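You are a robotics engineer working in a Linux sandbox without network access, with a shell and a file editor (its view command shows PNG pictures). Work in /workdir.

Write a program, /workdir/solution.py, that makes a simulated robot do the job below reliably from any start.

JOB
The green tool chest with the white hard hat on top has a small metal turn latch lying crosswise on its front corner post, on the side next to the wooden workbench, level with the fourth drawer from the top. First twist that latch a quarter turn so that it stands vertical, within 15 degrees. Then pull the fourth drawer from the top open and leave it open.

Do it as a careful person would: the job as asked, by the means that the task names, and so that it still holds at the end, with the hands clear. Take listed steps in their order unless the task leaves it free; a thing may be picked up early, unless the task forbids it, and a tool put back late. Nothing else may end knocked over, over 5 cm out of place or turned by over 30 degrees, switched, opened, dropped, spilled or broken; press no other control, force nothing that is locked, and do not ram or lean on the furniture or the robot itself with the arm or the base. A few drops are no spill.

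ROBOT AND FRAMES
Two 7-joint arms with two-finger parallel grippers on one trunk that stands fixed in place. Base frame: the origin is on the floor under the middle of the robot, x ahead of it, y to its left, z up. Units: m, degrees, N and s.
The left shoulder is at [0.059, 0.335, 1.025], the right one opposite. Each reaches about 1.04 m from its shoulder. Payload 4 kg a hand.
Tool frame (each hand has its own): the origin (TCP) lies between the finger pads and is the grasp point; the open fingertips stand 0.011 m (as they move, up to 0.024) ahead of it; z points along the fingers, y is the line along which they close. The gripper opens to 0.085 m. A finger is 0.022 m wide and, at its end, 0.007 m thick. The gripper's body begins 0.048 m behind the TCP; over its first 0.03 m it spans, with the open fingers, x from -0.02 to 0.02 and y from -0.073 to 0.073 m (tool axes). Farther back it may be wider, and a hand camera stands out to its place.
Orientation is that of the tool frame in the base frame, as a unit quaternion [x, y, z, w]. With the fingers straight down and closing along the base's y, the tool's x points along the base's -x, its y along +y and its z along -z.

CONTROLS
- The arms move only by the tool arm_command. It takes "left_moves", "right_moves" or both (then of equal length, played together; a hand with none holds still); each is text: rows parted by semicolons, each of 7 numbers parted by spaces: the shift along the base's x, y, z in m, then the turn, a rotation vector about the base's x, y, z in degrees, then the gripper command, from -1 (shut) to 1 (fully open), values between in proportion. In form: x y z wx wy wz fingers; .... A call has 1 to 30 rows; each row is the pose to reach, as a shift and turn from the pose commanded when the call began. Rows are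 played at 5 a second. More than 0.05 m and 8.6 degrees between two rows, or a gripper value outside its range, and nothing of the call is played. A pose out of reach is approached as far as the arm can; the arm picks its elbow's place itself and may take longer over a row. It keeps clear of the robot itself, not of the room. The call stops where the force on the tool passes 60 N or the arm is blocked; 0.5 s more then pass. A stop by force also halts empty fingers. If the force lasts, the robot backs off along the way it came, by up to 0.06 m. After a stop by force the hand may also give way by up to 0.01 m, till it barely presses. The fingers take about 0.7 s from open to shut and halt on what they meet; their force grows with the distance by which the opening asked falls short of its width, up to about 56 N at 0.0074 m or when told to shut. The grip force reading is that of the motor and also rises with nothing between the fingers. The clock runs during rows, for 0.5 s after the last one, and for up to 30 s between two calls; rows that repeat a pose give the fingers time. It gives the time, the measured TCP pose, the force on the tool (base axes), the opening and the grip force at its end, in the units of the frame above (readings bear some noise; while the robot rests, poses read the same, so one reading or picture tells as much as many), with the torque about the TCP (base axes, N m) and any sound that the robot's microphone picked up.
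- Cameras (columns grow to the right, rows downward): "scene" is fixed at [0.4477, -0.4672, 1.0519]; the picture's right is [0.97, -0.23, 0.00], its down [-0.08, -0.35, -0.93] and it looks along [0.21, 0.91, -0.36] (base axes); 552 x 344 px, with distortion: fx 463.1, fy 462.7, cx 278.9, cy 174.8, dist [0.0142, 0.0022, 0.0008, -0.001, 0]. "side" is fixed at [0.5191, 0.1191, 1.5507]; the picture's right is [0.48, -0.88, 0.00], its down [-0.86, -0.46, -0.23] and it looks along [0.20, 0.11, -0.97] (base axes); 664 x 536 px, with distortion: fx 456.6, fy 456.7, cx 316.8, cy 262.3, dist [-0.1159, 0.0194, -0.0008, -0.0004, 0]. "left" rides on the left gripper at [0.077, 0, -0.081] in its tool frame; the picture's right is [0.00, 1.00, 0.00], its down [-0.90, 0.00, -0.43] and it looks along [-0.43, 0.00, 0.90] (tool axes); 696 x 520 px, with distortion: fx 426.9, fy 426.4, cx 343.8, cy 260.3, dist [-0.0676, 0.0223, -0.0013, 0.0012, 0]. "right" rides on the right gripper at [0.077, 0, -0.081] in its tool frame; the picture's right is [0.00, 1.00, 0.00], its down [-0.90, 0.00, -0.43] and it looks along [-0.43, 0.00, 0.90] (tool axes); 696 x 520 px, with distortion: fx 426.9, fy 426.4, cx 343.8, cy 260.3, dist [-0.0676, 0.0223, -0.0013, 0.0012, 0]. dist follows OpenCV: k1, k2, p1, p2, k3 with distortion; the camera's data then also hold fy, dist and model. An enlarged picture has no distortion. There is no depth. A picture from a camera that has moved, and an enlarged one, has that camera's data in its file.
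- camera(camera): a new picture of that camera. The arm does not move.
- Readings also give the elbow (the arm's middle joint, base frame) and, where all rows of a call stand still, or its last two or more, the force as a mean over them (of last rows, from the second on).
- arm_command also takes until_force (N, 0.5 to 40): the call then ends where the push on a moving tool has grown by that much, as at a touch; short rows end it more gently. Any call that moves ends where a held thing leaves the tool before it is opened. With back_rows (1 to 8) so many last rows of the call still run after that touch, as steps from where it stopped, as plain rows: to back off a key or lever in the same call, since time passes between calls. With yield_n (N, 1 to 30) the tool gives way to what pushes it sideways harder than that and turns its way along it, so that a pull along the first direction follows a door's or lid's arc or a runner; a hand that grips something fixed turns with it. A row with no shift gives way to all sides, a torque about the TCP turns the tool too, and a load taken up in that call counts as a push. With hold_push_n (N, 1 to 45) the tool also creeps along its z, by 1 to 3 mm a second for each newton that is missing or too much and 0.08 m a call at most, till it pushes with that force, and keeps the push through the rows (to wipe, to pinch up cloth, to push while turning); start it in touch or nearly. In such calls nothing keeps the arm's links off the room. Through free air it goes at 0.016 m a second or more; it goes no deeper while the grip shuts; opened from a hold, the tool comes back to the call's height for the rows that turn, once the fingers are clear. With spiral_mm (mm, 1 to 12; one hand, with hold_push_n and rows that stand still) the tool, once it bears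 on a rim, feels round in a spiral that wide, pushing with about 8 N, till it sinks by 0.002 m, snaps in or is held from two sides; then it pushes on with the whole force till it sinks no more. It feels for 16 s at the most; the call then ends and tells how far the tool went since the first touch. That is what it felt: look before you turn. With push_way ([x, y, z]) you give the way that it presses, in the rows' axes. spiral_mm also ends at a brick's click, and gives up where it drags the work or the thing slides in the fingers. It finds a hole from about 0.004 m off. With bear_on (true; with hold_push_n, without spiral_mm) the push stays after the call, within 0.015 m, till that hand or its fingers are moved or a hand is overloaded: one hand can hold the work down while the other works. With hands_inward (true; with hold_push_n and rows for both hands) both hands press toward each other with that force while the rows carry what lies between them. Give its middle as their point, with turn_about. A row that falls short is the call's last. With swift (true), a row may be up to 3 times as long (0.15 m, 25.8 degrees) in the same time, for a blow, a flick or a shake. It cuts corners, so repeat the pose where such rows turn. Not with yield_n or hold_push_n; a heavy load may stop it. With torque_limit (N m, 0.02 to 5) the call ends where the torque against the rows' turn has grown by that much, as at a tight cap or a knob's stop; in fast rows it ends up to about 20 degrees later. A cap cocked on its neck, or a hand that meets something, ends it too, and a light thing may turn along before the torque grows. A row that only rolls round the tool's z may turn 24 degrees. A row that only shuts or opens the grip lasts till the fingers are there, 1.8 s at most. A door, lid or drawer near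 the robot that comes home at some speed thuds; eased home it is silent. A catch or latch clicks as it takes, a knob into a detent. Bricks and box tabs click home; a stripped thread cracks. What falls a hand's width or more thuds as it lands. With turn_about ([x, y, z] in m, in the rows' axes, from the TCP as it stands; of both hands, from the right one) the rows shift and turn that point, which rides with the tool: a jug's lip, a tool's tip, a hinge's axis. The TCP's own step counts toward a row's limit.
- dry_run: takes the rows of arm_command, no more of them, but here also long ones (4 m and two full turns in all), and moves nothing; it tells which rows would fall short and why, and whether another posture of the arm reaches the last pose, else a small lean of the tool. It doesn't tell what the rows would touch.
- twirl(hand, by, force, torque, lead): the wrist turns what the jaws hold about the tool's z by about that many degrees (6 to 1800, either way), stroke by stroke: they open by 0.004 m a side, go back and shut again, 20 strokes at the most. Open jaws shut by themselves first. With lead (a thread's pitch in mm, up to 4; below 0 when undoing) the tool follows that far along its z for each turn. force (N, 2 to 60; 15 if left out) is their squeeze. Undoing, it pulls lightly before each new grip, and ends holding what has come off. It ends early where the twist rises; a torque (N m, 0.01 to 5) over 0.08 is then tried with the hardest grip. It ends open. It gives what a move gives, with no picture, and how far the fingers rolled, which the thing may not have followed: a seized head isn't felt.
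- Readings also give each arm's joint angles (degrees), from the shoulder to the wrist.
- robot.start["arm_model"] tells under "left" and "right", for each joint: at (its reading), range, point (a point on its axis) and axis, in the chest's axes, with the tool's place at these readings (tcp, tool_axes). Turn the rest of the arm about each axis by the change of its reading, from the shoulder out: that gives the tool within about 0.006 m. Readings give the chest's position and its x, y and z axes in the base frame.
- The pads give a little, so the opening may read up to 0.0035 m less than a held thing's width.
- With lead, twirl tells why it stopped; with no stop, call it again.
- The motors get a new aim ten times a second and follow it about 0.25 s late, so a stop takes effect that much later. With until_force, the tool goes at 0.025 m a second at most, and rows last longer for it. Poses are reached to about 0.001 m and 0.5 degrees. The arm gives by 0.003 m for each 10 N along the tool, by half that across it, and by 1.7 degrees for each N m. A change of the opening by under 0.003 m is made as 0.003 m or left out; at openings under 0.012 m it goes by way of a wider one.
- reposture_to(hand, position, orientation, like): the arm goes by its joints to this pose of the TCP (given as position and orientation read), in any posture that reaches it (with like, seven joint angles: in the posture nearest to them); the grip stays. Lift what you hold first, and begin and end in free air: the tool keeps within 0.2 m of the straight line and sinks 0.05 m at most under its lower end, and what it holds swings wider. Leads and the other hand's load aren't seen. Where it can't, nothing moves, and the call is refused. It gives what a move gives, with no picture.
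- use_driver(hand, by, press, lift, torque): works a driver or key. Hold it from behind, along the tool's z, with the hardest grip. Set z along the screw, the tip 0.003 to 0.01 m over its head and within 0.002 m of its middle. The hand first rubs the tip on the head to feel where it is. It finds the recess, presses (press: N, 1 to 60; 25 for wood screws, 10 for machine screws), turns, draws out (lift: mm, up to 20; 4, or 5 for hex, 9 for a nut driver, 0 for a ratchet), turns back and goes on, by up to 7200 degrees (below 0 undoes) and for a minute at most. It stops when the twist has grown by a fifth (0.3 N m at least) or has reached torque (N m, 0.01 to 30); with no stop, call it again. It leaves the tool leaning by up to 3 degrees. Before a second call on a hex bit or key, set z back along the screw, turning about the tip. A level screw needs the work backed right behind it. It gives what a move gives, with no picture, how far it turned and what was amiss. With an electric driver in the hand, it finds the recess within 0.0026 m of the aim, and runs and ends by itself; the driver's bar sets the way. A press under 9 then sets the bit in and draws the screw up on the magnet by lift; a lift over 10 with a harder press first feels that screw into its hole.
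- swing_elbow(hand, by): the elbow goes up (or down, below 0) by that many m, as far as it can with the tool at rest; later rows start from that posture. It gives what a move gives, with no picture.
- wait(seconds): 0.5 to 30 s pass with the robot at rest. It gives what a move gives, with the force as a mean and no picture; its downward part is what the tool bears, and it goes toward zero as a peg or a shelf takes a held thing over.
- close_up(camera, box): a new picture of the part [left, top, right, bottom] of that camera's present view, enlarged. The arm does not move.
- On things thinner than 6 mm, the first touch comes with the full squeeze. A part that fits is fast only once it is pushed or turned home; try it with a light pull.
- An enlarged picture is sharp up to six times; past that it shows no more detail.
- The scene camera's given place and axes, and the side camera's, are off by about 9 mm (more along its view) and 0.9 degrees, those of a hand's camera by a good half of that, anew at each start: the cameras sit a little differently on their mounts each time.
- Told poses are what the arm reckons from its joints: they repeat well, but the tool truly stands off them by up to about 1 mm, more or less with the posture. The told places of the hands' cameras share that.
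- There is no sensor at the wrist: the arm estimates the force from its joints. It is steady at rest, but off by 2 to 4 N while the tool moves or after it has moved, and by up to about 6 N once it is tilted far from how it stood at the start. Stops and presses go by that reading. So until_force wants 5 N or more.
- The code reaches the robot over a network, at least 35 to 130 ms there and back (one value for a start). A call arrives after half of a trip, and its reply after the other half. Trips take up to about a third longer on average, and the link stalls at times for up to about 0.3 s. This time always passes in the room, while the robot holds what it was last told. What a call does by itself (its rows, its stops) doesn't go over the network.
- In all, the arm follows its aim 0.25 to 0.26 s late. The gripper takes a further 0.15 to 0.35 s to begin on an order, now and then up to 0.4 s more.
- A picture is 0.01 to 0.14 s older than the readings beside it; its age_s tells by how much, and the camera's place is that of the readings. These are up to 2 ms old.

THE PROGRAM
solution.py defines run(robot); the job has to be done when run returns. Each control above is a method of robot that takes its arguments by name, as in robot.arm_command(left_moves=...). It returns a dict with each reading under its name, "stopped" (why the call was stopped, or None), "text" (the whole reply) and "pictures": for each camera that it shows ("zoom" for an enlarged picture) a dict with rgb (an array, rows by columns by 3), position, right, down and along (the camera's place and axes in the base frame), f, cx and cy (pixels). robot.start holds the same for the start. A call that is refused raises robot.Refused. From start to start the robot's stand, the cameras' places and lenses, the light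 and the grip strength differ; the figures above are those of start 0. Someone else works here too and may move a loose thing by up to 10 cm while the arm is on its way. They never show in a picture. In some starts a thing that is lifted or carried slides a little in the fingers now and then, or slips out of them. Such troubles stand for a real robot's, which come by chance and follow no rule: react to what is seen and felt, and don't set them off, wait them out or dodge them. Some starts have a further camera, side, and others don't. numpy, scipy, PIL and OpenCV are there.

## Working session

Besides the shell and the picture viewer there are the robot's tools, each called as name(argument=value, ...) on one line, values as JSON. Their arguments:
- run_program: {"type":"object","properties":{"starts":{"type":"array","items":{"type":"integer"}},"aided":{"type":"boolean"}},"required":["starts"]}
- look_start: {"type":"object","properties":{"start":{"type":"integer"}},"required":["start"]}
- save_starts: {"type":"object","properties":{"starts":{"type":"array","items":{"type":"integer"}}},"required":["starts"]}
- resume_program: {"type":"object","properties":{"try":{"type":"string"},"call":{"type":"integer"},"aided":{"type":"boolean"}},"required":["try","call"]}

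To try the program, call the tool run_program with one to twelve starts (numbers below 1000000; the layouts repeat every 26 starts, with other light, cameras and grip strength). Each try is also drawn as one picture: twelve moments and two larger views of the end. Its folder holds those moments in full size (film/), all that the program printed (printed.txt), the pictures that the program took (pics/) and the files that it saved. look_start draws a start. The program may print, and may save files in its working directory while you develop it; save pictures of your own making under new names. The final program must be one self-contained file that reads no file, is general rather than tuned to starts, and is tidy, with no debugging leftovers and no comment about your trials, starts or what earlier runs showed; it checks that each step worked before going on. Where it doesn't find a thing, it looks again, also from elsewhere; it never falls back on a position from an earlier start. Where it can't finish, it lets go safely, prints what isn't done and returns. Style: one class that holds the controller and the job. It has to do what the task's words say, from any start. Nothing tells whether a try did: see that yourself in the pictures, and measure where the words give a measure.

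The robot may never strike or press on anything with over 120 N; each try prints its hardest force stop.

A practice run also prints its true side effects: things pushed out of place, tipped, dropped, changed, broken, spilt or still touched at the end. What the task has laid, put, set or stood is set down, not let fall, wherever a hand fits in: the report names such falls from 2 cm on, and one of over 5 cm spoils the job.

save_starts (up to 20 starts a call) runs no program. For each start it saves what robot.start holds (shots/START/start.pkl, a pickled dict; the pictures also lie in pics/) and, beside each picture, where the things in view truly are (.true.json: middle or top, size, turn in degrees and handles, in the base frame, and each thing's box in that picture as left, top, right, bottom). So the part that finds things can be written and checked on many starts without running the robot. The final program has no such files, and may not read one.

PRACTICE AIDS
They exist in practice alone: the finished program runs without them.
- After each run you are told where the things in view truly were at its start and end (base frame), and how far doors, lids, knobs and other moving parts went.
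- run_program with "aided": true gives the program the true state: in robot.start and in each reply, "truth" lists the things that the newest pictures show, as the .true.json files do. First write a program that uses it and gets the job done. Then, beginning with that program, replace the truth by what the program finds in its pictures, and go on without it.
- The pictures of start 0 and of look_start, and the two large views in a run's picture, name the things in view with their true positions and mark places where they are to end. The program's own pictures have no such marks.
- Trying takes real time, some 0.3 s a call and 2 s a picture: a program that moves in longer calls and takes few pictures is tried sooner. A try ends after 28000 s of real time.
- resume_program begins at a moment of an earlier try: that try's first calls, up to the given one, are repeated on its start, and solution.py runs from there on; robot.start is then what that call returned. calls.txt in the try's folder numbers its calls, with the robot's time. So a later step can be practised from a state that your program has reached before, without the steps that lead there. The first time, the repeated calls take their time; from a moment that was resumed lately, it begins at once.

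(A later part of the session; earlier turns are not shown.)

View /workdir/m_scene.png

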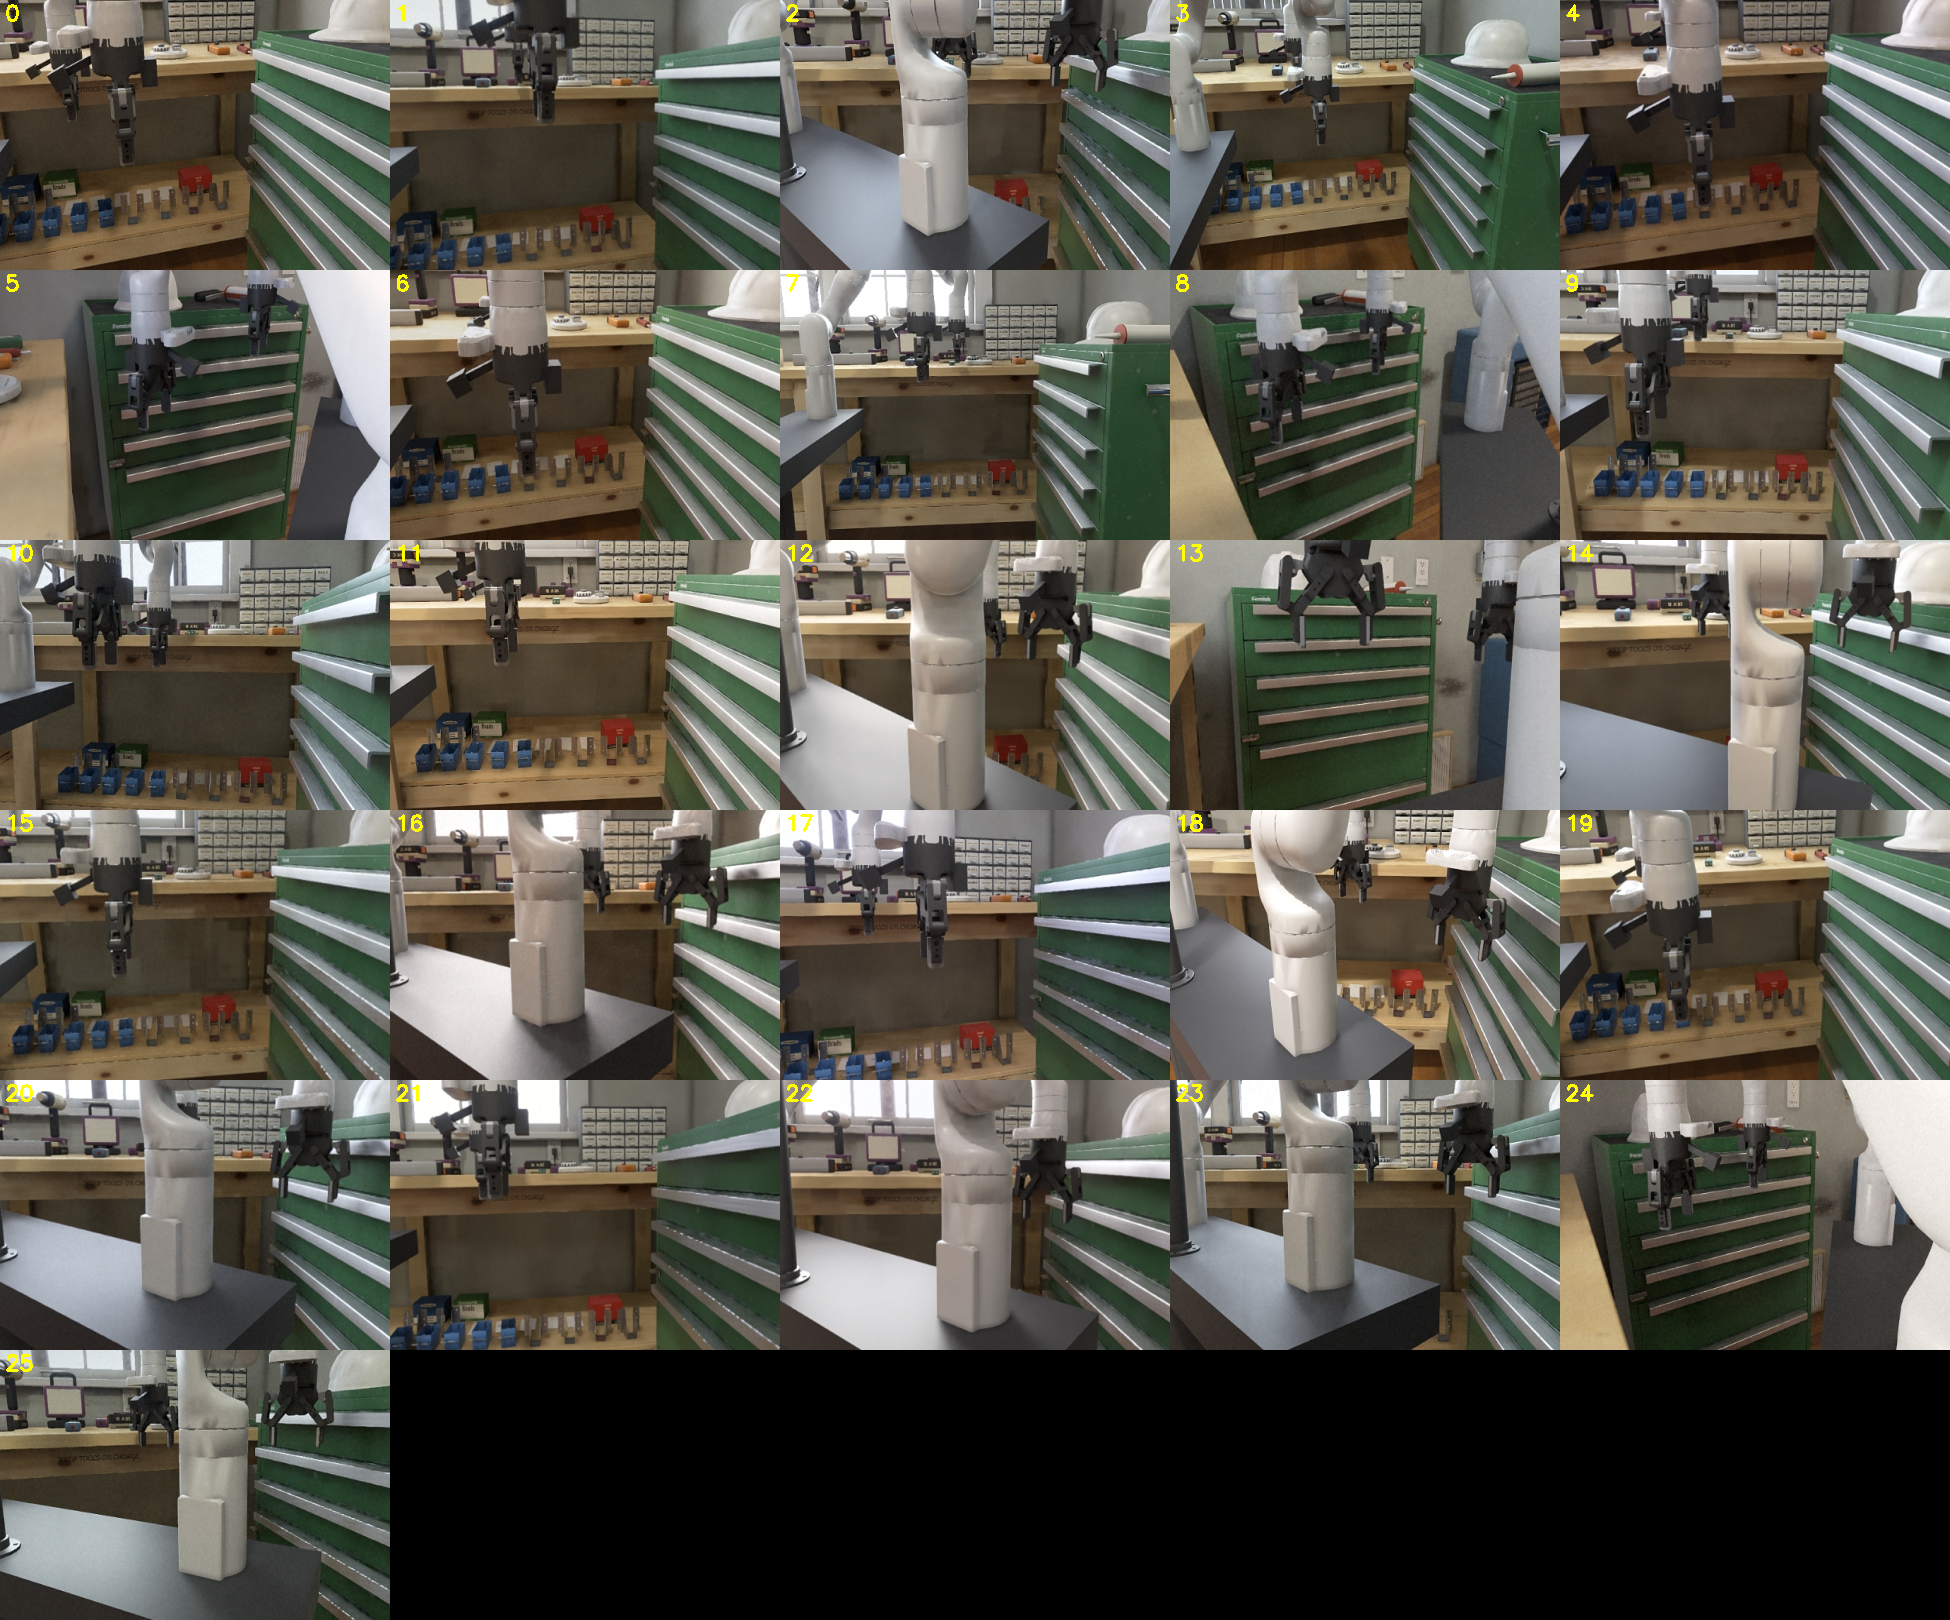

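View /workdir/m_left.png

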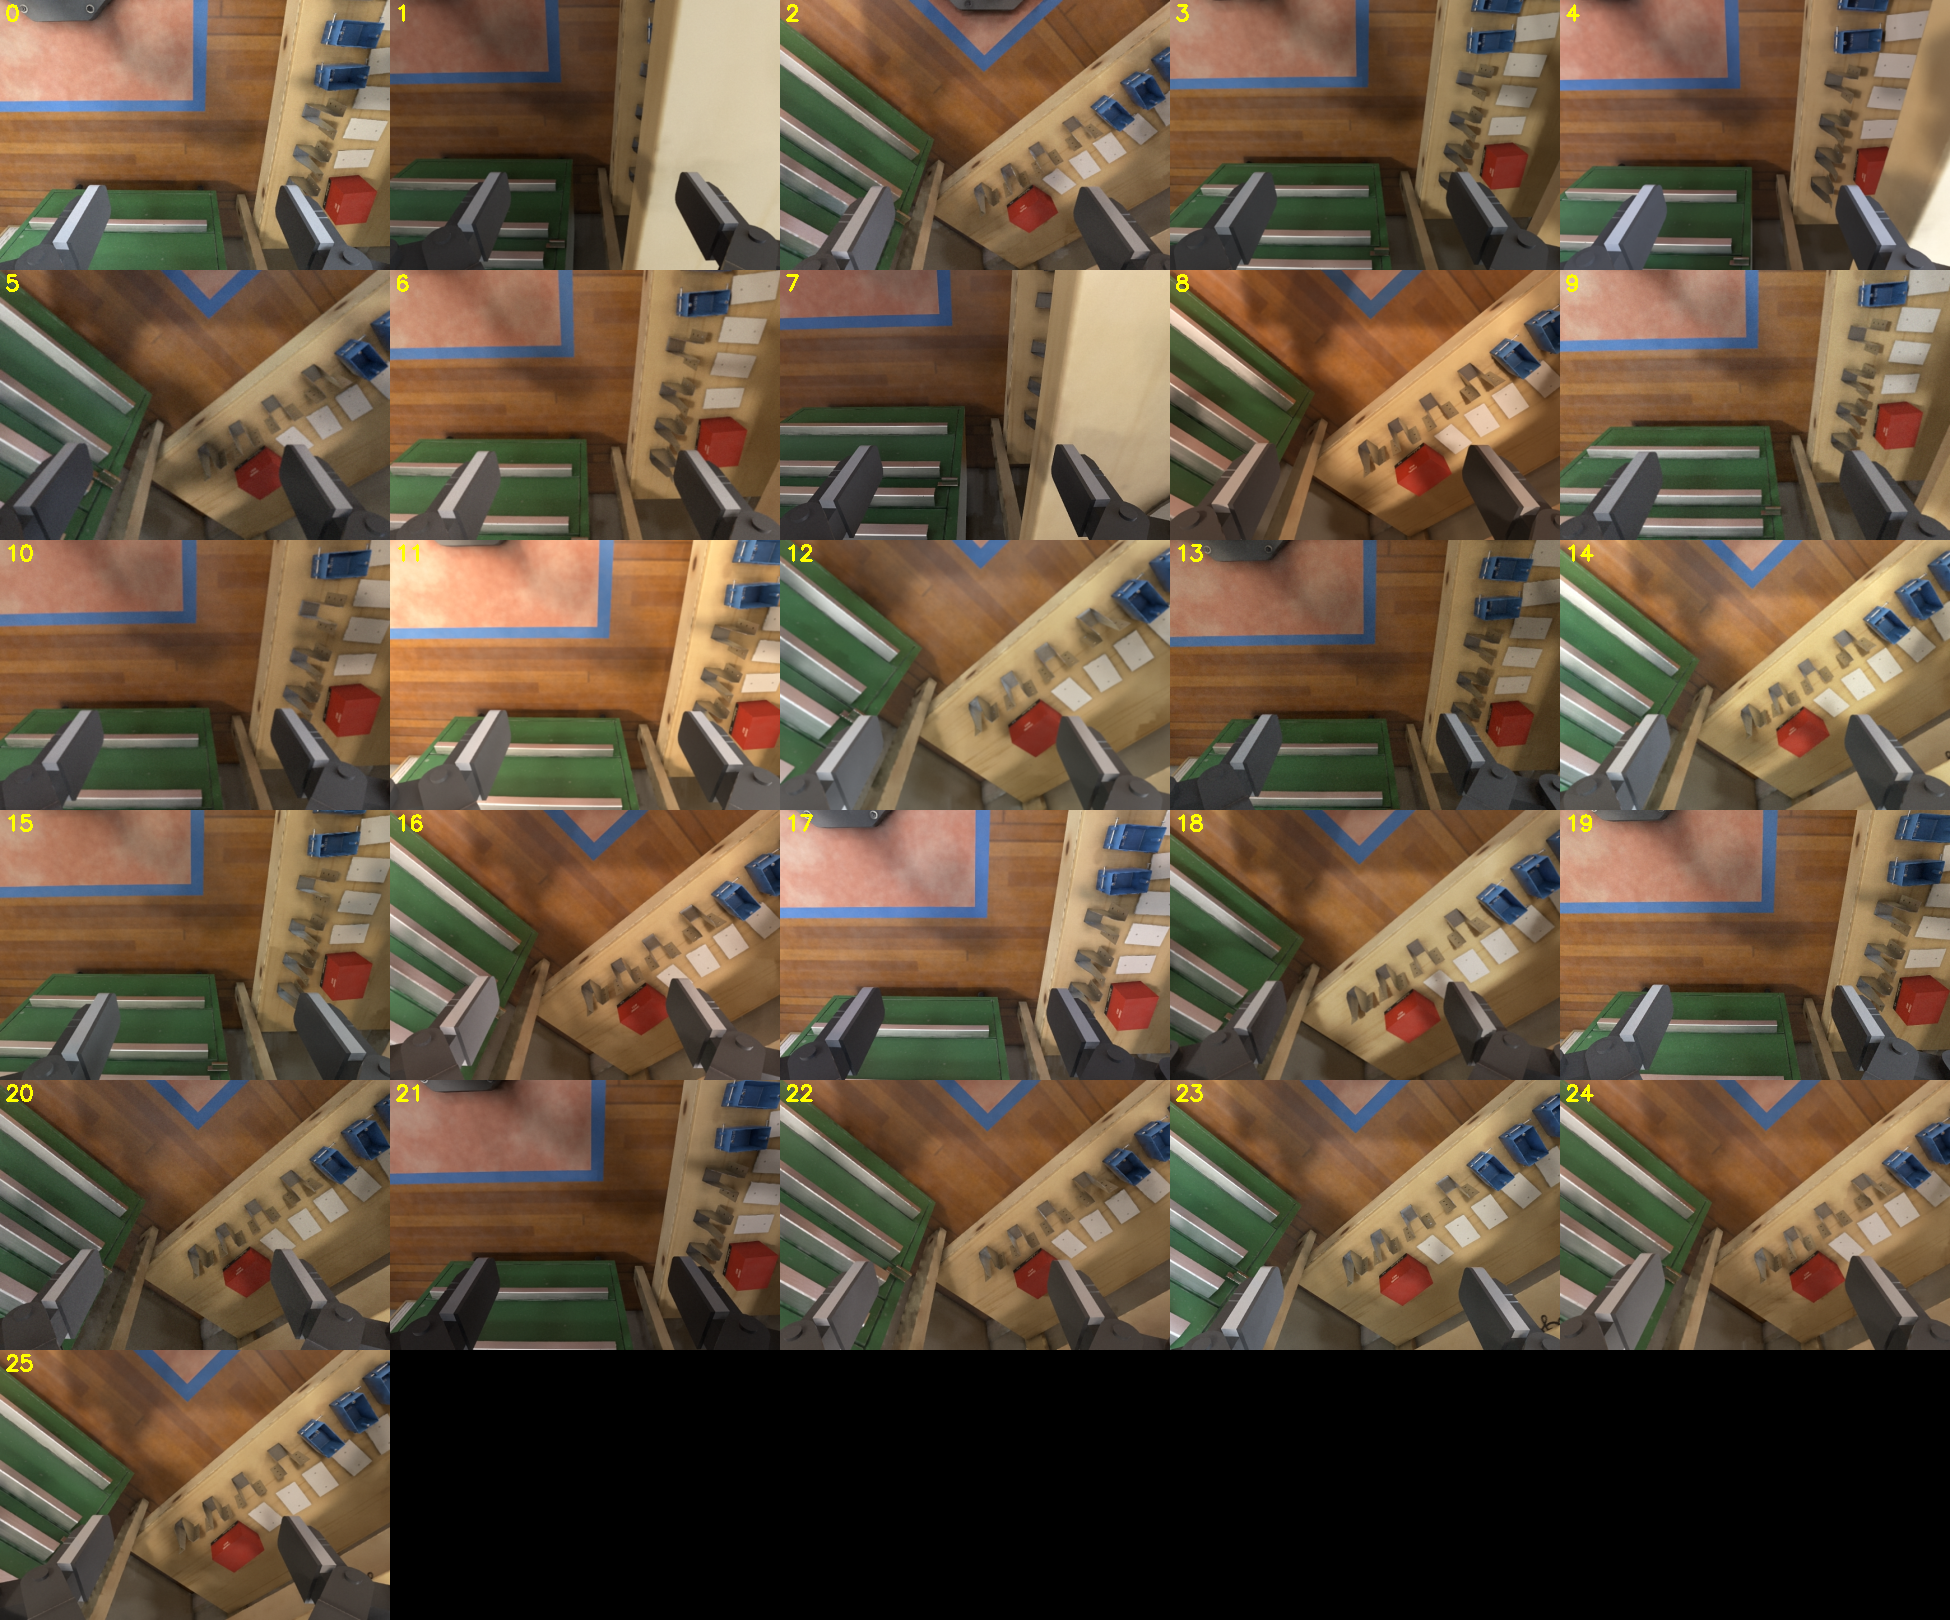

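View /workdir/m_right.png

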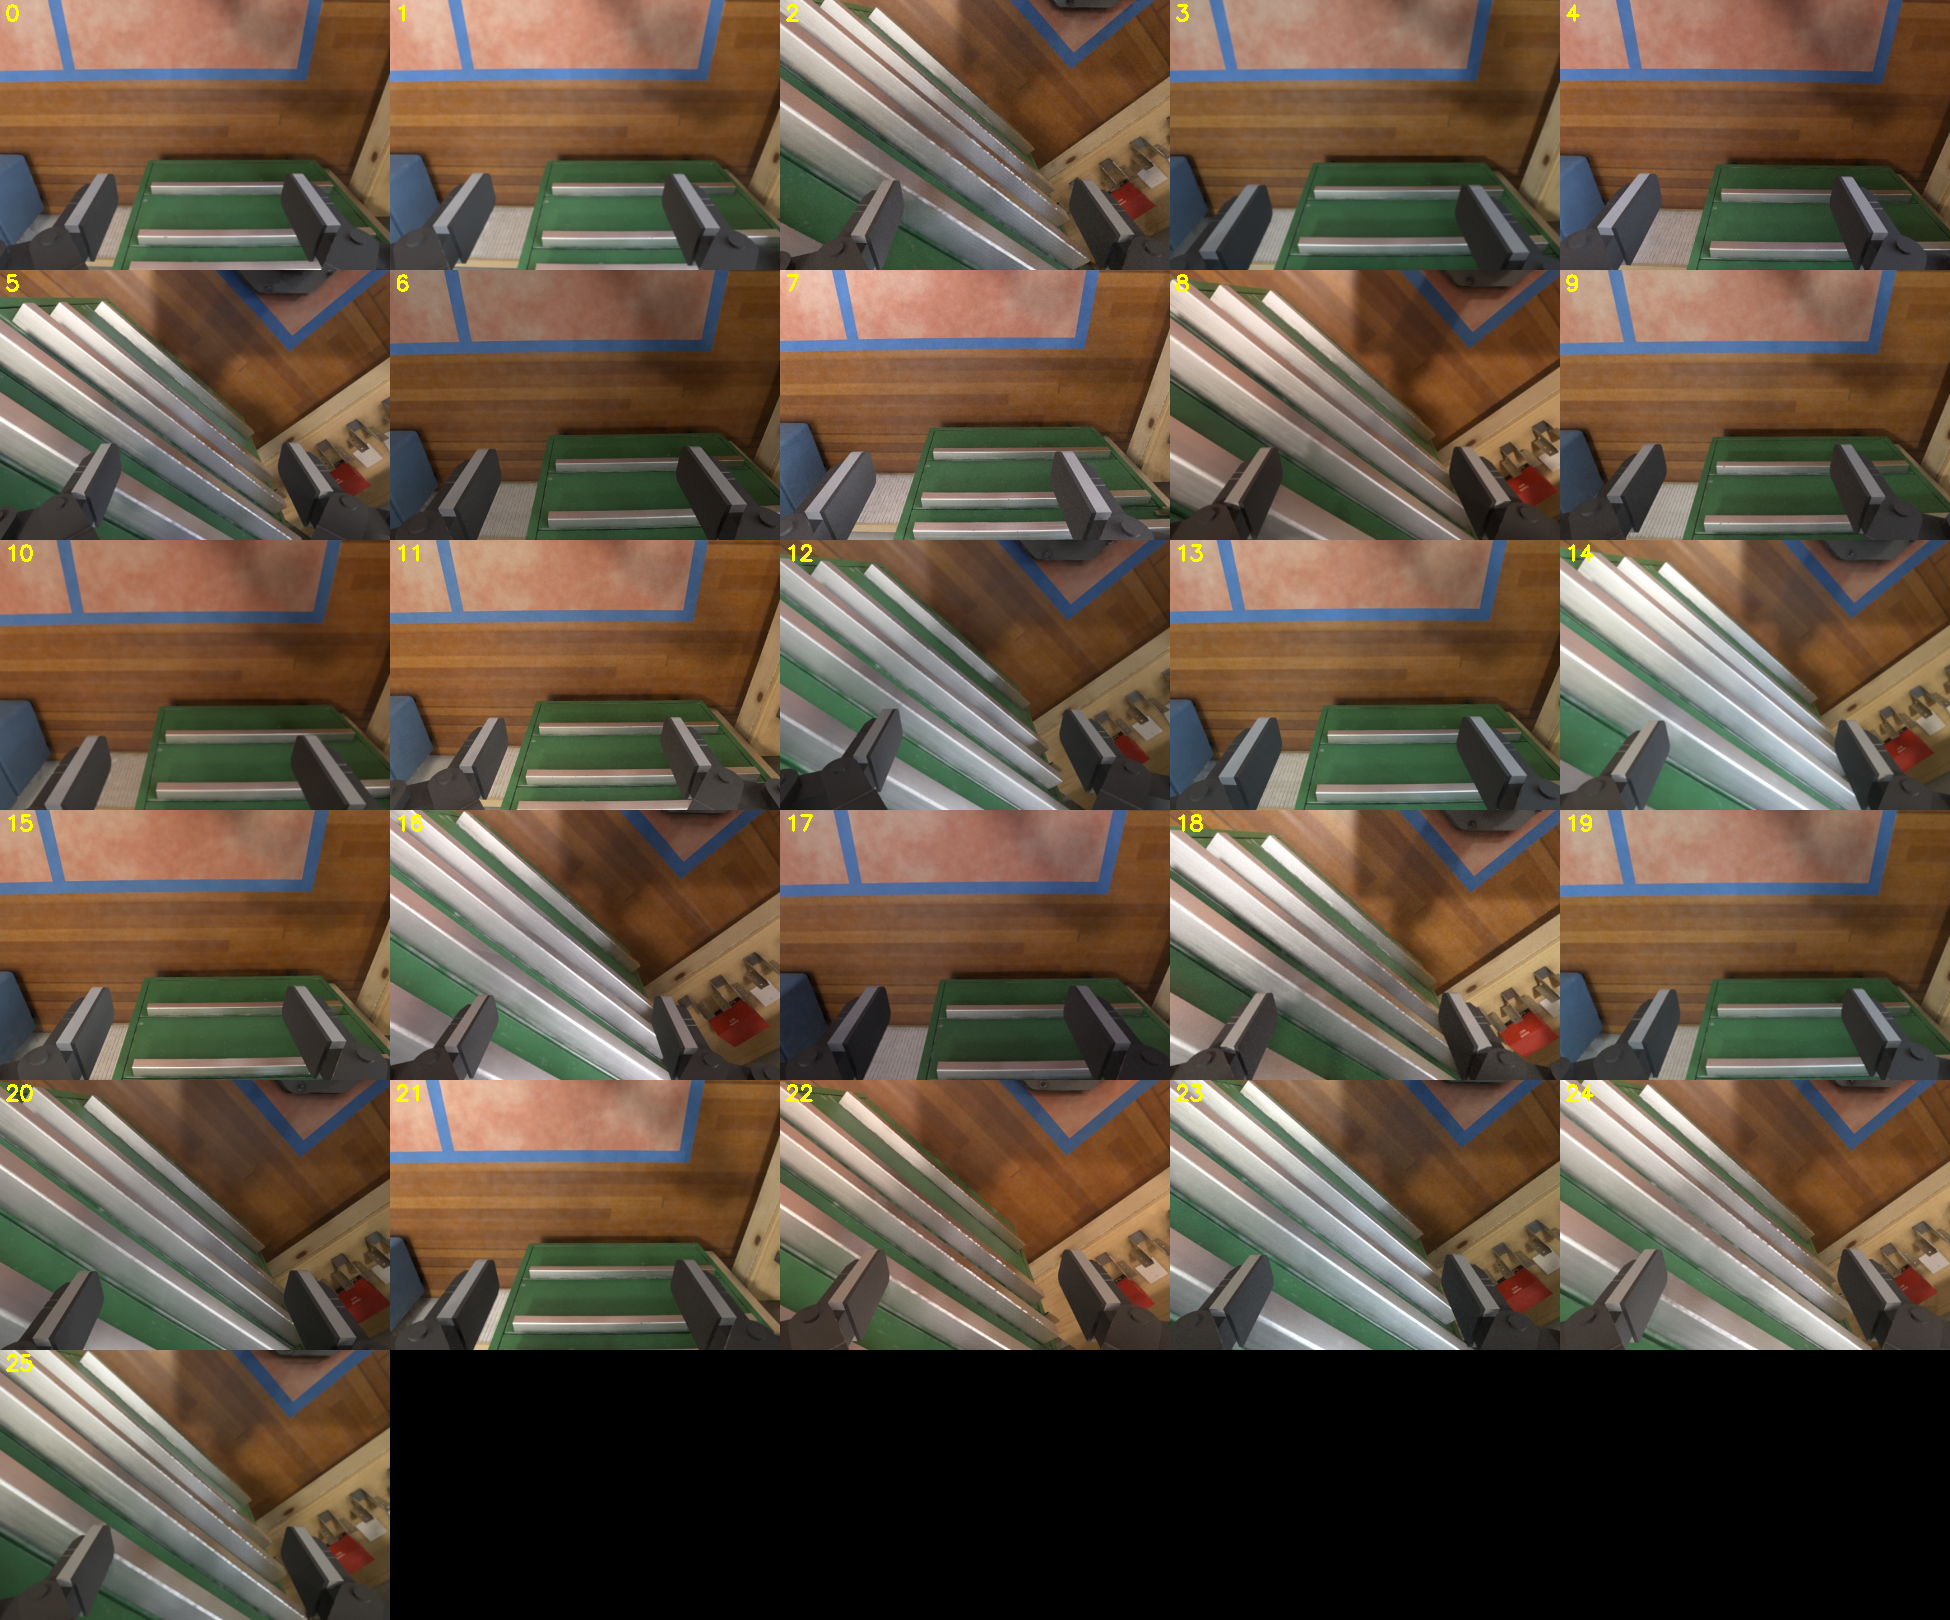

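look_start(start=5)

```text
clock: 0.0
left_position: [0.4595, 0.0102, 0.8187]
left_orientation: [0.001, 1.0, 0.0, 0.0]
left_wrist_force: [0.0, 0.0, 0.0]
left_wrist_torque: [0.0, 0.0, 0.0]
left_width: 0.0852
left_grasp_force: 0.1
left_joint angles: [33.0, 42.1, -9.1, 90.5, 8.3, 48.0, 134.8]
left_elbow: [0.2991, 0.1809, 1.3371]
right_position: [0.3291, -0.3207, 0.8899]
right_orientation: [0.0, 1.0, 0.0, 0.0]
right_wrist_force: [0.0, 0.0, 0.0]
right_wrist_torque: [0.0, 0.0, 0.0]
right_width: 0.0852
right_grasp_force: 0.1
right_joint angles: [66.9, 32.5, 92.7, 132.5, -40.1, 56.6, -128.9]
right_elbow: [0.162, -0.122, 1.376]
chest position: [0.0002, -0.0, 1.0247]
chest axes: [[1.0, 0.0, 0.0], [0.0, 1.0, 0.0], [0.0, 0.0, 1.0]]
pictures: runs/003_start5/pics/000_scene.png, runs/003_start5/pics/000_right.png, runs/003_start5/pics/000_left.png, runs/003_start5/pics/000_side.png
```

View /workdir/runs/003_start5/pics/000_side.png

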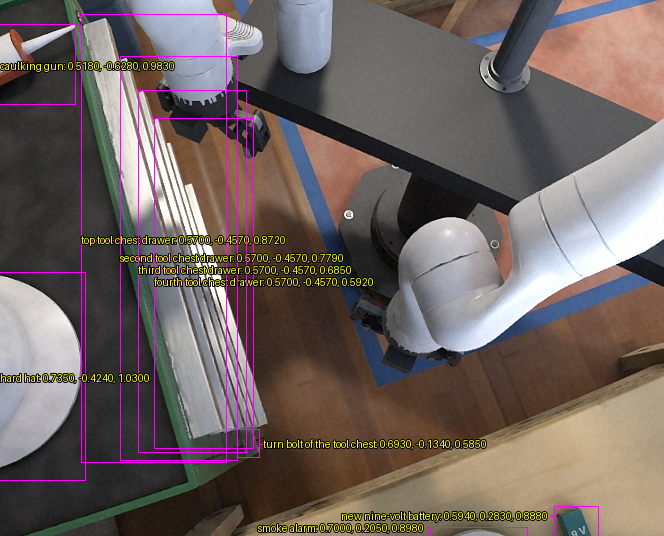

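```bash
cd /workdir; python3 - <<'E'
import pickle,numpy as np,cv2
a=[]
for i,c,b in [(13,'scene',(60,60,380,344)),(5,'scene',(110,30,460,344))]:
    s=pickle.load(open(f'shots/{i}/start.pkl','rb'))
    im=s['pictures'][c]['rgb'][b[1]:b[3],b[0]:b[2],::-1]
    a.append(cv2.resize(im,(int(im.shape[1]*850/im.shape[0]),850),interpolation=cv2.INTER_CUBIC))
cv2.imwrite('v1.png',np.hstack(a))
E
cat shots/5/pics/000_side.true.json
```

```text
{"time_s": 0.0, "things": [{"name": "turn bolt of the tool chest", "centre": [0.693, -0.134, 0.585], "handles": [[0.689, -0.127, 0.585]], "moves": "turns", "axis": [0.71, -0.71, 0.0], "pivot": [0.71, -0.132, 0.585], "now": 0.0, "shut_open": [0.0, 90.0], "box": [237, 429, 259, 457]}, {"name": "fourth tool chest drawer", "centre": [0.57, -0.457, 0.592], "handles": [[0.455, -0.342, 0.632]], "moves": "slides", "axis": [-0.71, 0.71, 0.0], "now": 0.0, "shut_open": [0.0, 0.375], "box": [154, 118, 253, 448]}, {"name": "top tool chest drawer", "centre": [0.57, -0.457, 0.872], "handles": [[0.455, -0.342, 0.912]], "moves": "slides", "axis": [-0.71, 0.71, 0.0], "now": 0.0, "shut_open": [0.0, 0.375], "box": [81, 14, 226, 462]}, {"name": "second tool chest drawer", "centre": [0.57, -0.457, 0.779], "handles": [[0.455, -0.342, 0.819]], "moves": "slides", "axis": [-0.71, 0.71, 0.0], "now": 0.0, "shut_open": [0.0, 0.375], "box": [120, 56, 237, 460]}, {"name": "new nine-volt battery", "centre": [0.594, 0.283, 0.888], "size": [0.026, 0.048, 0.017], "yaw": 135.0, "tilt": 0, "foot_top_z": [0.88, 0.897], "box": [554, 506, 598, 551]}, {"name": "smoke alarm", "centre": [0.7, 0.205, 0.898], "size": [0.136, 0.136, 0.036], "yaw": -45.0, "tilt": 0, "foot_top_z": [0.88, 0.916], "box": [430, 527, 527, 556]}, {"name": "third tool chest drawer", "centre": [0.57, -0.457, 0.685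], "handles": [[0.455, -0.342, 0.725]], "moves": "slides", "axis": [-0.71, 0.71, 0.0], "now": 0.0, "shut_open": [0.0, 0.375], "box": [138, 90, 246, 452]}, {"name": "caulking gun", "centre": [0.518, -0.628, 0.983], "size": [0.454, 0.054, 0.152], "yaw": 143.0, "tilt": 95, "foot_top_z": [0.949, 1.016], "handles": [[0.632, -0.673, 0.98]], "box": [-40, 24, 75, 104]}, {"name": "moisture meter", "centre": [0.858, 0.08, 0.893], "size": [0.135, 0.054, 0.026], "yaw": -133.0, "tilt": 0, "foot_top_z": [0.88, 0.906]}, {"name": "caulking gun trigger", "centre": [0.582, -0.648, 0.981], "moves": "turns", "axis": [-0.05, -0.07, -1.0], "pivot": [0.564, -0.699, 0.985], "now": -0.0, "shut_open": [0.0, 22.0]}, {"name": "hard hat", "centre": [0.735, -0.424, 1.03], "size": [0.225, 0.286, 0.14], "yaw": -155.0, "tilt": 0, "foot_top_z": [0.96, 1.1], "box": [-43, 272, 85, 480]}]}
```

View /workdir/v1.png

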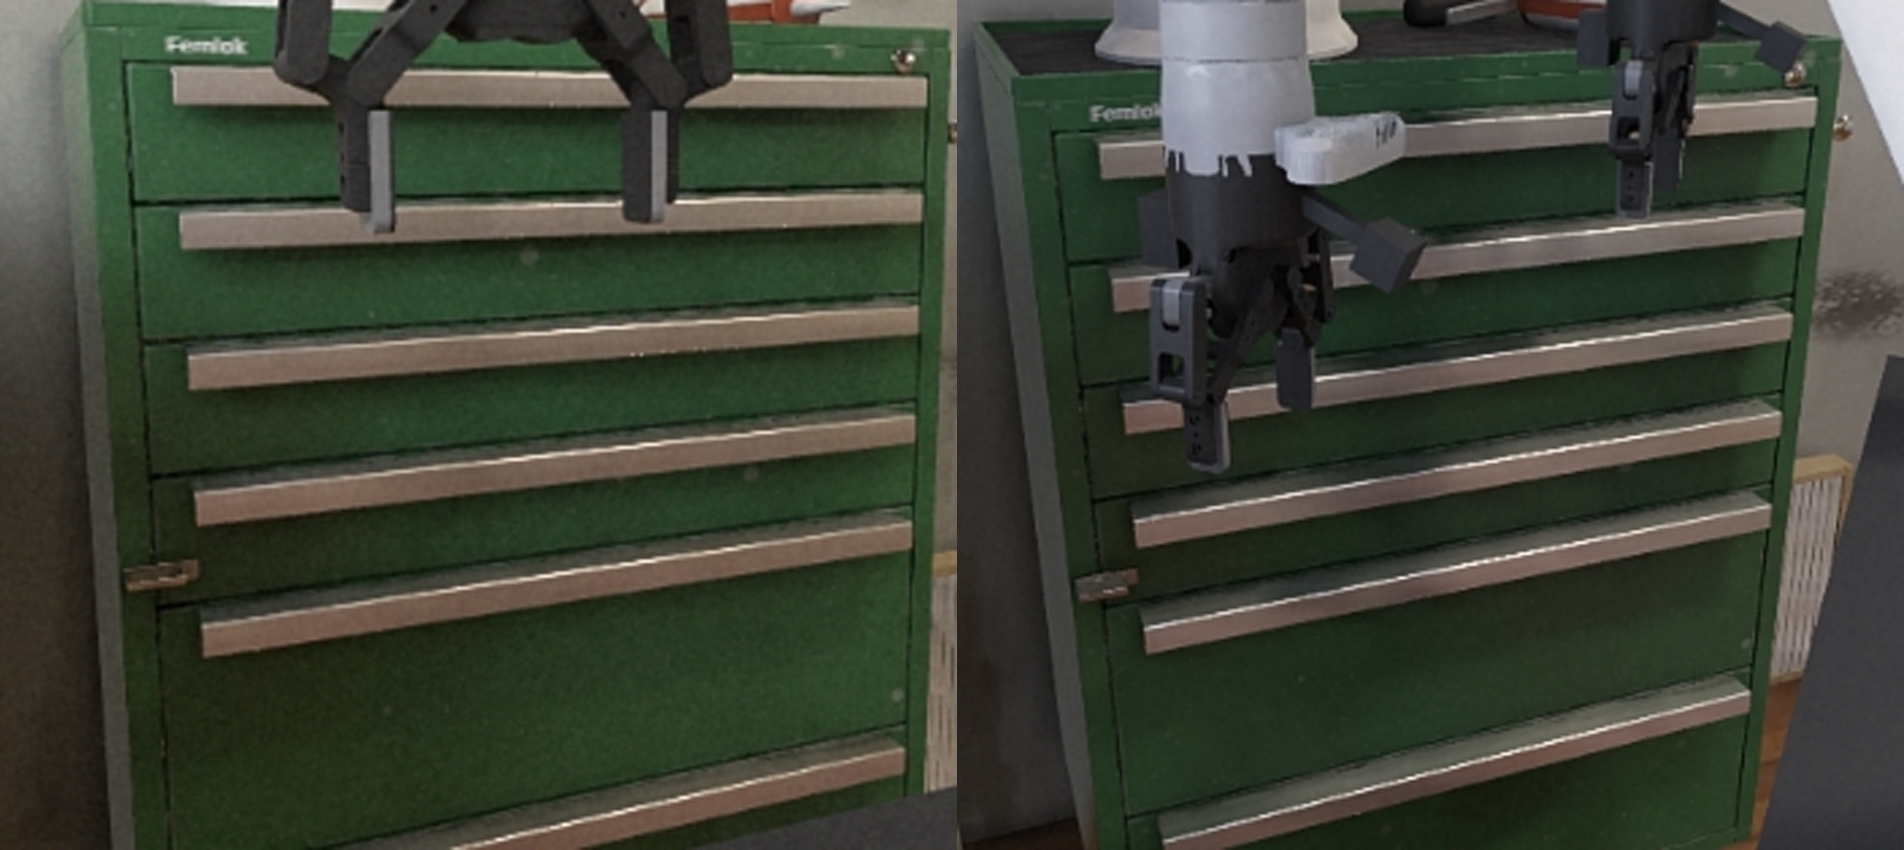

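```bash
cd /workdir; mkdir -p dev; cat > dev/kin.py <<'E'
import numpy as np
from scipy.spatial.transform import Rotation as Rot
def rodr(a,t):
    K=np.array([[0,-a[2],a[1]],[a[2],0,-a[0]],[-a[1],a[0],0]])
    return np.eye(3)+np.sin(t)*K+(1-np.cos(t))*K@K
class Arm:
    def __init__(s,start,hand):
        m=start['arm_model'][hand]
        C=np.array(start['chest axes']).T; c=np.array(start['chest position'])
        s.q0=np.radians(m['at']); s.lim=np.radians(m['range'])
        s.pt=np.array(m['point'])@C.T+c; s.ax=np.array(m['axis'])@C.T
        s.ax/=np.linalg.norm(s.ax,axis=1)[:,None]
        s.tcp=C@np.array(m['tcp'])+c; s.R0=C@np.array(m['tool_axes']).T
    def fk(s,q):
        R=np.eye(3);t=np.zeros(3);P=[];A=[]
        for i in range(7):
            P.append(R@s.pt[i]+t);A.append(R@s.ax[i])
            Ri=rodr(s.ax[i],q[i]-s.q0[i])
            t=t+R@(s.pt[i]-Ri@s.pt[i]);R=R@Ri
        return R@s.tcp+t,R@s.R0,np.array(P),np.array(A)
    def ik(s,p,Rt,q,n=60):
        q=q.copy()
        for _ in range(n):
            x,R,P,A=s.fk(q)
            e=np.r_[p-x,0.3*Rot.from_matrix(Rt@R.T).as_rotvec()]
            if np.linalg.norm(e)<2e-4: return q,True
            J=np.vstack([np.cross(A,x-P).T,0.3*A.T])
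            d=J.T@np.linalg.solve(J@J.T+1e-4*np.eye(6),e)
            d*=min(1,0.3/np.abs(d).max())
            q=np.clip(q+d,s.lim[:,0],s.lim[:,1])
        return q,False
def tool(z,x):
    z=np.array(z,float);z/=np.linalg.norm(z);x=np.array(x,float);x=x-z*(x@z);x/=np.linalg.norm(x)
    return np.c_[x,np.cross(z,x),z]
E
cat > dev/ik1.py <<'E'
import sys;sys.path.insert(0,'dev')
from kin import *
import pickle
np.set_printoptions(precision=3,suppress=True,linewidth=200)
for st,piv,yaw in [(0,(0.895,0.509),0),(2,(0.71,-0.202),-45),(5,(0.71,-0.132),-45)]:
    s=pickle.load(open(f'shots/{st}/start.pkl','rb'))
    a=Arm(s,'left'); W=Rot.from_euler('z',yaw,degrees=True).as_matrix()
    p=np.r_[piv,0.585]+W@[-0.015,0,0]
    print(st,np.degrees(a.q0))
    for name,x in [('right',[0,-1,0]),('down',[0,0,-1]),('left',[0,1,0]),('up',[0,0,1])]:
        rng=np.random.default_rng(0);sols=[]
        for k in range(60):
            q=a.q0.copy();q[4:]=rng.uniform(-2,2,3);q[2]=rng.uniform(-1,1)
            q,ok=a.ik(p,W@tool([1,0,0],x),q)
            if ok: sols.append(q)
        sols.sort(key=lambda q:(q[5]>0,q[2]))
        print(' ',name,len(sols))
        for q in sols[::max(1,len(sols)//6)]: print('     ',np.degrees(q).round(),a.fk(q)[2][3])
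E
python3 dev/ik1.py
```

```text
0 [  -6.19   24.61   16.68  133.5   -17.2    23.68 -142.61]
  right 48
      [-30. 117. -34.  36.  53. -54.  93.] [0.381 0.526 0.835]
      [-20. 113.  -1.  37.  23. -62.  80.] [0.422 0.466 0.859]
      [-12. 114.  22.  38.   3. -64.  69.] [0.435 0.414 0.852]
      [ -1. 120.  55.  39. -27. -61.  53.] [0.421 0.347 0.809]
      [ -31.  118.  -37.   37. -125.   53.  -86.] [0.377 0.529 0.832]
      [ -21.  113.   -5.   37. -153.   62.  -98.] [0.418 0.475 0.858]
  down 45
      [-23. 114.  -9.  37.  31. -61. 174.] [0.413 0.484 0.856]
      [ -5. 117.  41.  39. -15. -63. 149.] [0.431 0.371 0.831]
      [  1. 123.  67.  39. -37. -58. 138.] [0.409 0.333 0.789]
      [ -28.  116.  -26.   37. -135.   56.    0.] [0.393 0.514 0.844]
      [ -24.  114.  -14.   37. -145.   60.   -4.] [0.408 0.493 0.854]
      [ -9. 115.  30.  38. 175.  64. -25.] [0.435 0.394 0.844]
      [ -5. 117.  41.  39. 166.  63. -30.] [0.431 0.372 0.832]
  left 51
      [-37. 126. -69.  36.  85. -41. -80.] [0.329 0.545 0.783]
      [-31. 118. -36.  36.  54. -53. -87.] [0.378 0.528 0.833]
      [-25. 114. -17.  37.  37. -59. -93.] [0.404 0.499 0.852]
      [ -18.  113.    5.   38.   18.  -63. -103.] [0.427 0.452 0.859]
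      [ -19.  113.    2.   38. -160.   63.   79.] [0.425 0.459 0.859]
      [ -9. 115.  30.  38. 175.  64.  65.] [0.435 0.394 0.844]
      [ -2. 119.  52.  39. 156.  62.  55.] [0.424 0.352 0.815]
  up 47
      [-35. 122. -56.  36.  73. -46.   9.] [0.347 0.544 0.803]
      [-28. 116. -24.  37.  44. -57.  -0.] [0.395 0.512 0.846]
      [-23. 114. -12.  37.  32. -60.  -6.] [0.411 0.488 0.855]
      [-13. 114.  18.  38.   6. -64. -19.] [0.433 0.423 0.854]
      [ -8. 115.  31.  38.  -6. -64. -26.] [0.435 0.392 0.843]
      [ -14.  113.   15.   38. -171.   64.  162.] [0.432 0.43  0.856]
      [ -4. 117.  44.  39. 163.  63. 148.] [0.43  0.366 0.827]
2 [ 45.69  32.8   -5.74  92.07   3.79  55.34 127.32]
  right 49
      [ 22. 116. -34.  44.  40. -59. 104.] [0.415 0.193 0.844]
      [ 36. 111.  -0.  45.  10. -67.  86.] [0.382 0.106 0.873]
      [ 43. 112.  16.  46.  -4. -67.  76.] [0.351 0.07  0.869]
      [ 53. 116.  42.  47. -27. -63.  61.] [0.291 0.033 0.836]
      [  16.  122.  -57.   44. -121.   51.  -66.] [0.407 0.241 0.803]
      [  30.  112.  -13.   45. -159.   65.  -87.] [0.4   0.138 0.868]
      [  57.  120.   55.   47.  143.   60. -125.] [0.262 0.029 0.811]
  down 47
      [  16.  123.  -57.   44.   59.  -51. -156.] [0.406 0.242 0.803]
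      [ 36. 111.   2.  45.   9. -67. 175.] [0.38  0.102 0.873]
      [ 49. 114.  32.  46. -17. -66. 157.] [0.316 0.044 0.853]
      [ 57. 120.  54.  47. -36. -60. 145.] [0.264 0.029 0.813]
      [  23.  115.  -32.   45. -142.   60.   13.] [0.414 0.188 0.847]
      [  38.  111.    6.   45. -175.   67.   -7.] [0.371 0.092 0.873]
      [ 48. 113.  28.  46. 165.  66. -21.] [0.323 0.048 0.857]
  left 49
      [ 14. 126. -66.  44.  67. -46. -63.] [0.397 0.257 0.784]
      [ 22. 116. -33.  44.  39. -60. -76.] [0.414 0.19  0.846]
      [ 30. 112. -14.  45.  23. -65. -86.] [0.402 0.143 0.867]
      [ 36. 111.   1.  45.   9. -67. -95.] [0.381 0.103 0.873]
      [  30.  112.  -14.   45. -158.   65.   94.] [0.402 0.142 0.867]
      [  38.  111.    6.   45. -175.   67.   83.] [0.371 0.092 0.873]
      [ 58. 121.  57.  47. 141.  59.  54.] [0.256 0.029 0.805]
  up 49
      [ 15. 124. -62.  44.  63. -48.  25.] [0.402 0.25  0.793]
      [ 26. 114. -23.  45.  30. -63.   9.] [0.41  0.166 0.859]
      [ 34. 111.  -4.  45.  14. -66.  -2.] [0.389 0.116 0.873]
      [ 44. 112.  20.  46.  -8. -67. -16.] [0.342 0.062 0.866]
      [ 52. 115.  39.  46. -24. -64. -27.] [0.298 0.036 0.841]
      [  36.  111.    2.   45. -171.   67.  175.] [0.379 0.102 0.873]
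      [ 55. 118.  48.  47. 148.  62. 148.] [0.276 0.03  0.824]
5 [ 32.96  42.14  -9.15  90.48   8.29  48.04 134.81]
  right 48
      [ 12. 115. -33.  55.  46. -64. 106.] [0.437 0.257 0.852]
      [ 28. 109.  -1.  56.  18. -75.  86.] [0.413 0.146 0.888]
      [ 36. 109.  13.  56.   5. -77.  77.] [0.386 0.103 0.885]
      [ 50. 115.  40.  57. -20. -74.  57.] [0.311 0.044 0.844]
      [   3.  124.  -58.   55. -113.   50.  -63.] [0.412 0.322 0.794]
      [  21.  110.  -15.   56. -150.   72.  -85.] [0.431 0.193 0.88 ]
  down 46
      [   8.  118.  -44.   55.   55.  -58. -159.] [0.431 0.288 0.83 ]
      [ 29. 109.   1.  56.  16. -76. 175.] [0.41  0.14  0.888]
      [ 49. 114.  37.  57. -18. -75. 149.] [0.318 0.047 0.85 ]
      [ 58. 123.  61.  57. -39. -67. 134.] [0.251 0.037 0.791]
      [  19.  111.  -19.   55. -146.   70.    8.] [0.435 0.209 0.875]
      [  33.  109.    7.   56. -170.   77.   -9.] [0.398 0.12  0.888]
      [ 45. 112.  31.  57. 168.  76. -26.] [0.337 0.058 0.862]
  left 45
      [  2. 125. -60.  55.  69. -49. -62.] [0.41  0.325 0.79 ]
      [ 11. 115. -36.  55.  48. -63. -73.] [0.436 0.264 0.848]
      [ 20. 111. -17.  55.  32. -71. -83.] [0.433 0.201 0.878]
      [ 25. 109.  -6.  56.  23. -74. -90.] [0.422 0.165 0.886]
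      [  10.  116.  -38.   55. -130.   61.  109.] [0.435 0.272 0.843]
      [  27.  109.   -3.   56. -161.   75.   88.] [0.416 0.152 0.888]
      [ 47. 113.  33.  57. 166.  76.  62.] [0.33  0.053 0.857]
  up 50
      [  1. 126. -63.  55.  71. -47.  29.] [0.404 0.33  0.782]
      [ 15. 113. -26.  55.  40. -67.  12.] [0.438 0.234 0.865]
      [ 25. 109.  -7.  56.  23. -74.   0.] [0.422 0.166 0.886]
      [ 39. 110.  18.  56.  -0. -77. -17.] [0.372 0.087 0.88 ]
      [ 47. 113.  34.  57. -15. -76. -28.] [0.329 0.053 0.857]
      [  29.  109.    1.   56. -164.   76.  175.] [0.41  0.139 0.888]
      [  36.  109.   13.   56. -175.   77.  167.] [0.385 0.102 0.885]
```

```bash
cd /workdir; cat > dev/common.py <<'E'
import pickle
class X:
    def __init__(s,robot):
        s.r=robot; s.last=robot.start; s.log=[]
        s.arm={h:Arm(robot.start,h) for h in ('left','right')} if 'arm_model' in robot.start else None
        s.grip={'left':1.0,'right':1.0}
    def pose(s,h='left'):
        return np.array(s.last[h+'_position']),Rot.from_quat(s.last[h+'_orientation']).as_matrix()
    def show(s,tag,h='left'):
        r=s.last
        print(tag,'t',r['clock'],'p',r[h+'_position'],'q',r[h+'_joint angles'],'el',r[h+'_elbow'],'F',r[h+'_wrist_force'],'T',r[h+'_wrist_torque'],'w',r[h+'_width'],r[h+'_grasp_force'],'stop',r['stopped'], 'pics',list(r.get('pictures',{})))
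    def go(s,p,R,g=None,h='left',step=0.04,deg=8,tag='go',**kw):
        p0,R0=s.pose(h)
        if g is not None: s.grip[h]=g
        d=np.array(p)-p0; w=np.degrees(Rot.from_matrix(R@R0.T).as_rotvec())
        n=int(max(1,np.ceil(np.linalg.norm(d)/step),np.ceil(np.linalg.norm(w)/deg)))
        k=0
        while k<n:
            m=min(30,n-k)
            rows=';'.join(' '.join('%.5f'%v for v in np.r_[d*(i+1)/n,w*(i+1)/n,s.grip[h]]) for i in range(m))
            s.last=s.r.arm_command(**{h+'_moves':rows},**kw); k+=m
            if s.last['stopped']: break
        s.show(tag,h); return s.last
    def snap(s,name,h='left',box=None):
        r=s.r.close_up(camera=h,box=box) if box else s.r.camera(camera=h)
        s.log.append((name,r)); return r
    def save(s):
        pickle.dump(s.log,open('log.pkl','wb'))
E
cat > dev/e1.py <<'E'
def run(robot):
    x=X(robot)
    W=np.eye(3); O=np.array([0.895,0.509,0.585])
    p,R=x.pose()
    r=x.go([0.45,0.38,0.83],R)
    print(r['text']); print(r.keys())
    r=x.go([0.55,0.40,0.72],tool([1,0,-0.5],[0,1,0]))
    x.snap('a')
    r=x.go([0.60,0.42,0.68],tool([1,0,0],[0,0,1]))
    r=x.snap('b'); print(r['text'], r.keys())
    r=x.go([0.75,0.47,0.585],tool([1,0,0],[0,0,1]))
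    x.snap('c')
    r=x.go([0.80,0.50,0.585],tool([1,0,0],[0,0,1]))
    x.snap('d')
    r=x.go([0.80,0.50,0.585],tool([1,0,0],[0,-1,0]))
    x.snap('e')
    r=x.snap('e2',box=[250,100,450,250]); print(r['text'],r['pictures']['zoom'].keys())
    r=x.go([0.80,0.50,0.585],tool([1,0,0],[0,0,-1]))
    x.snap('f')
    x.save()
E
cat dev/kin.py dev/common.py dev/e1.py > solution.py
```

```text
(no output)
```

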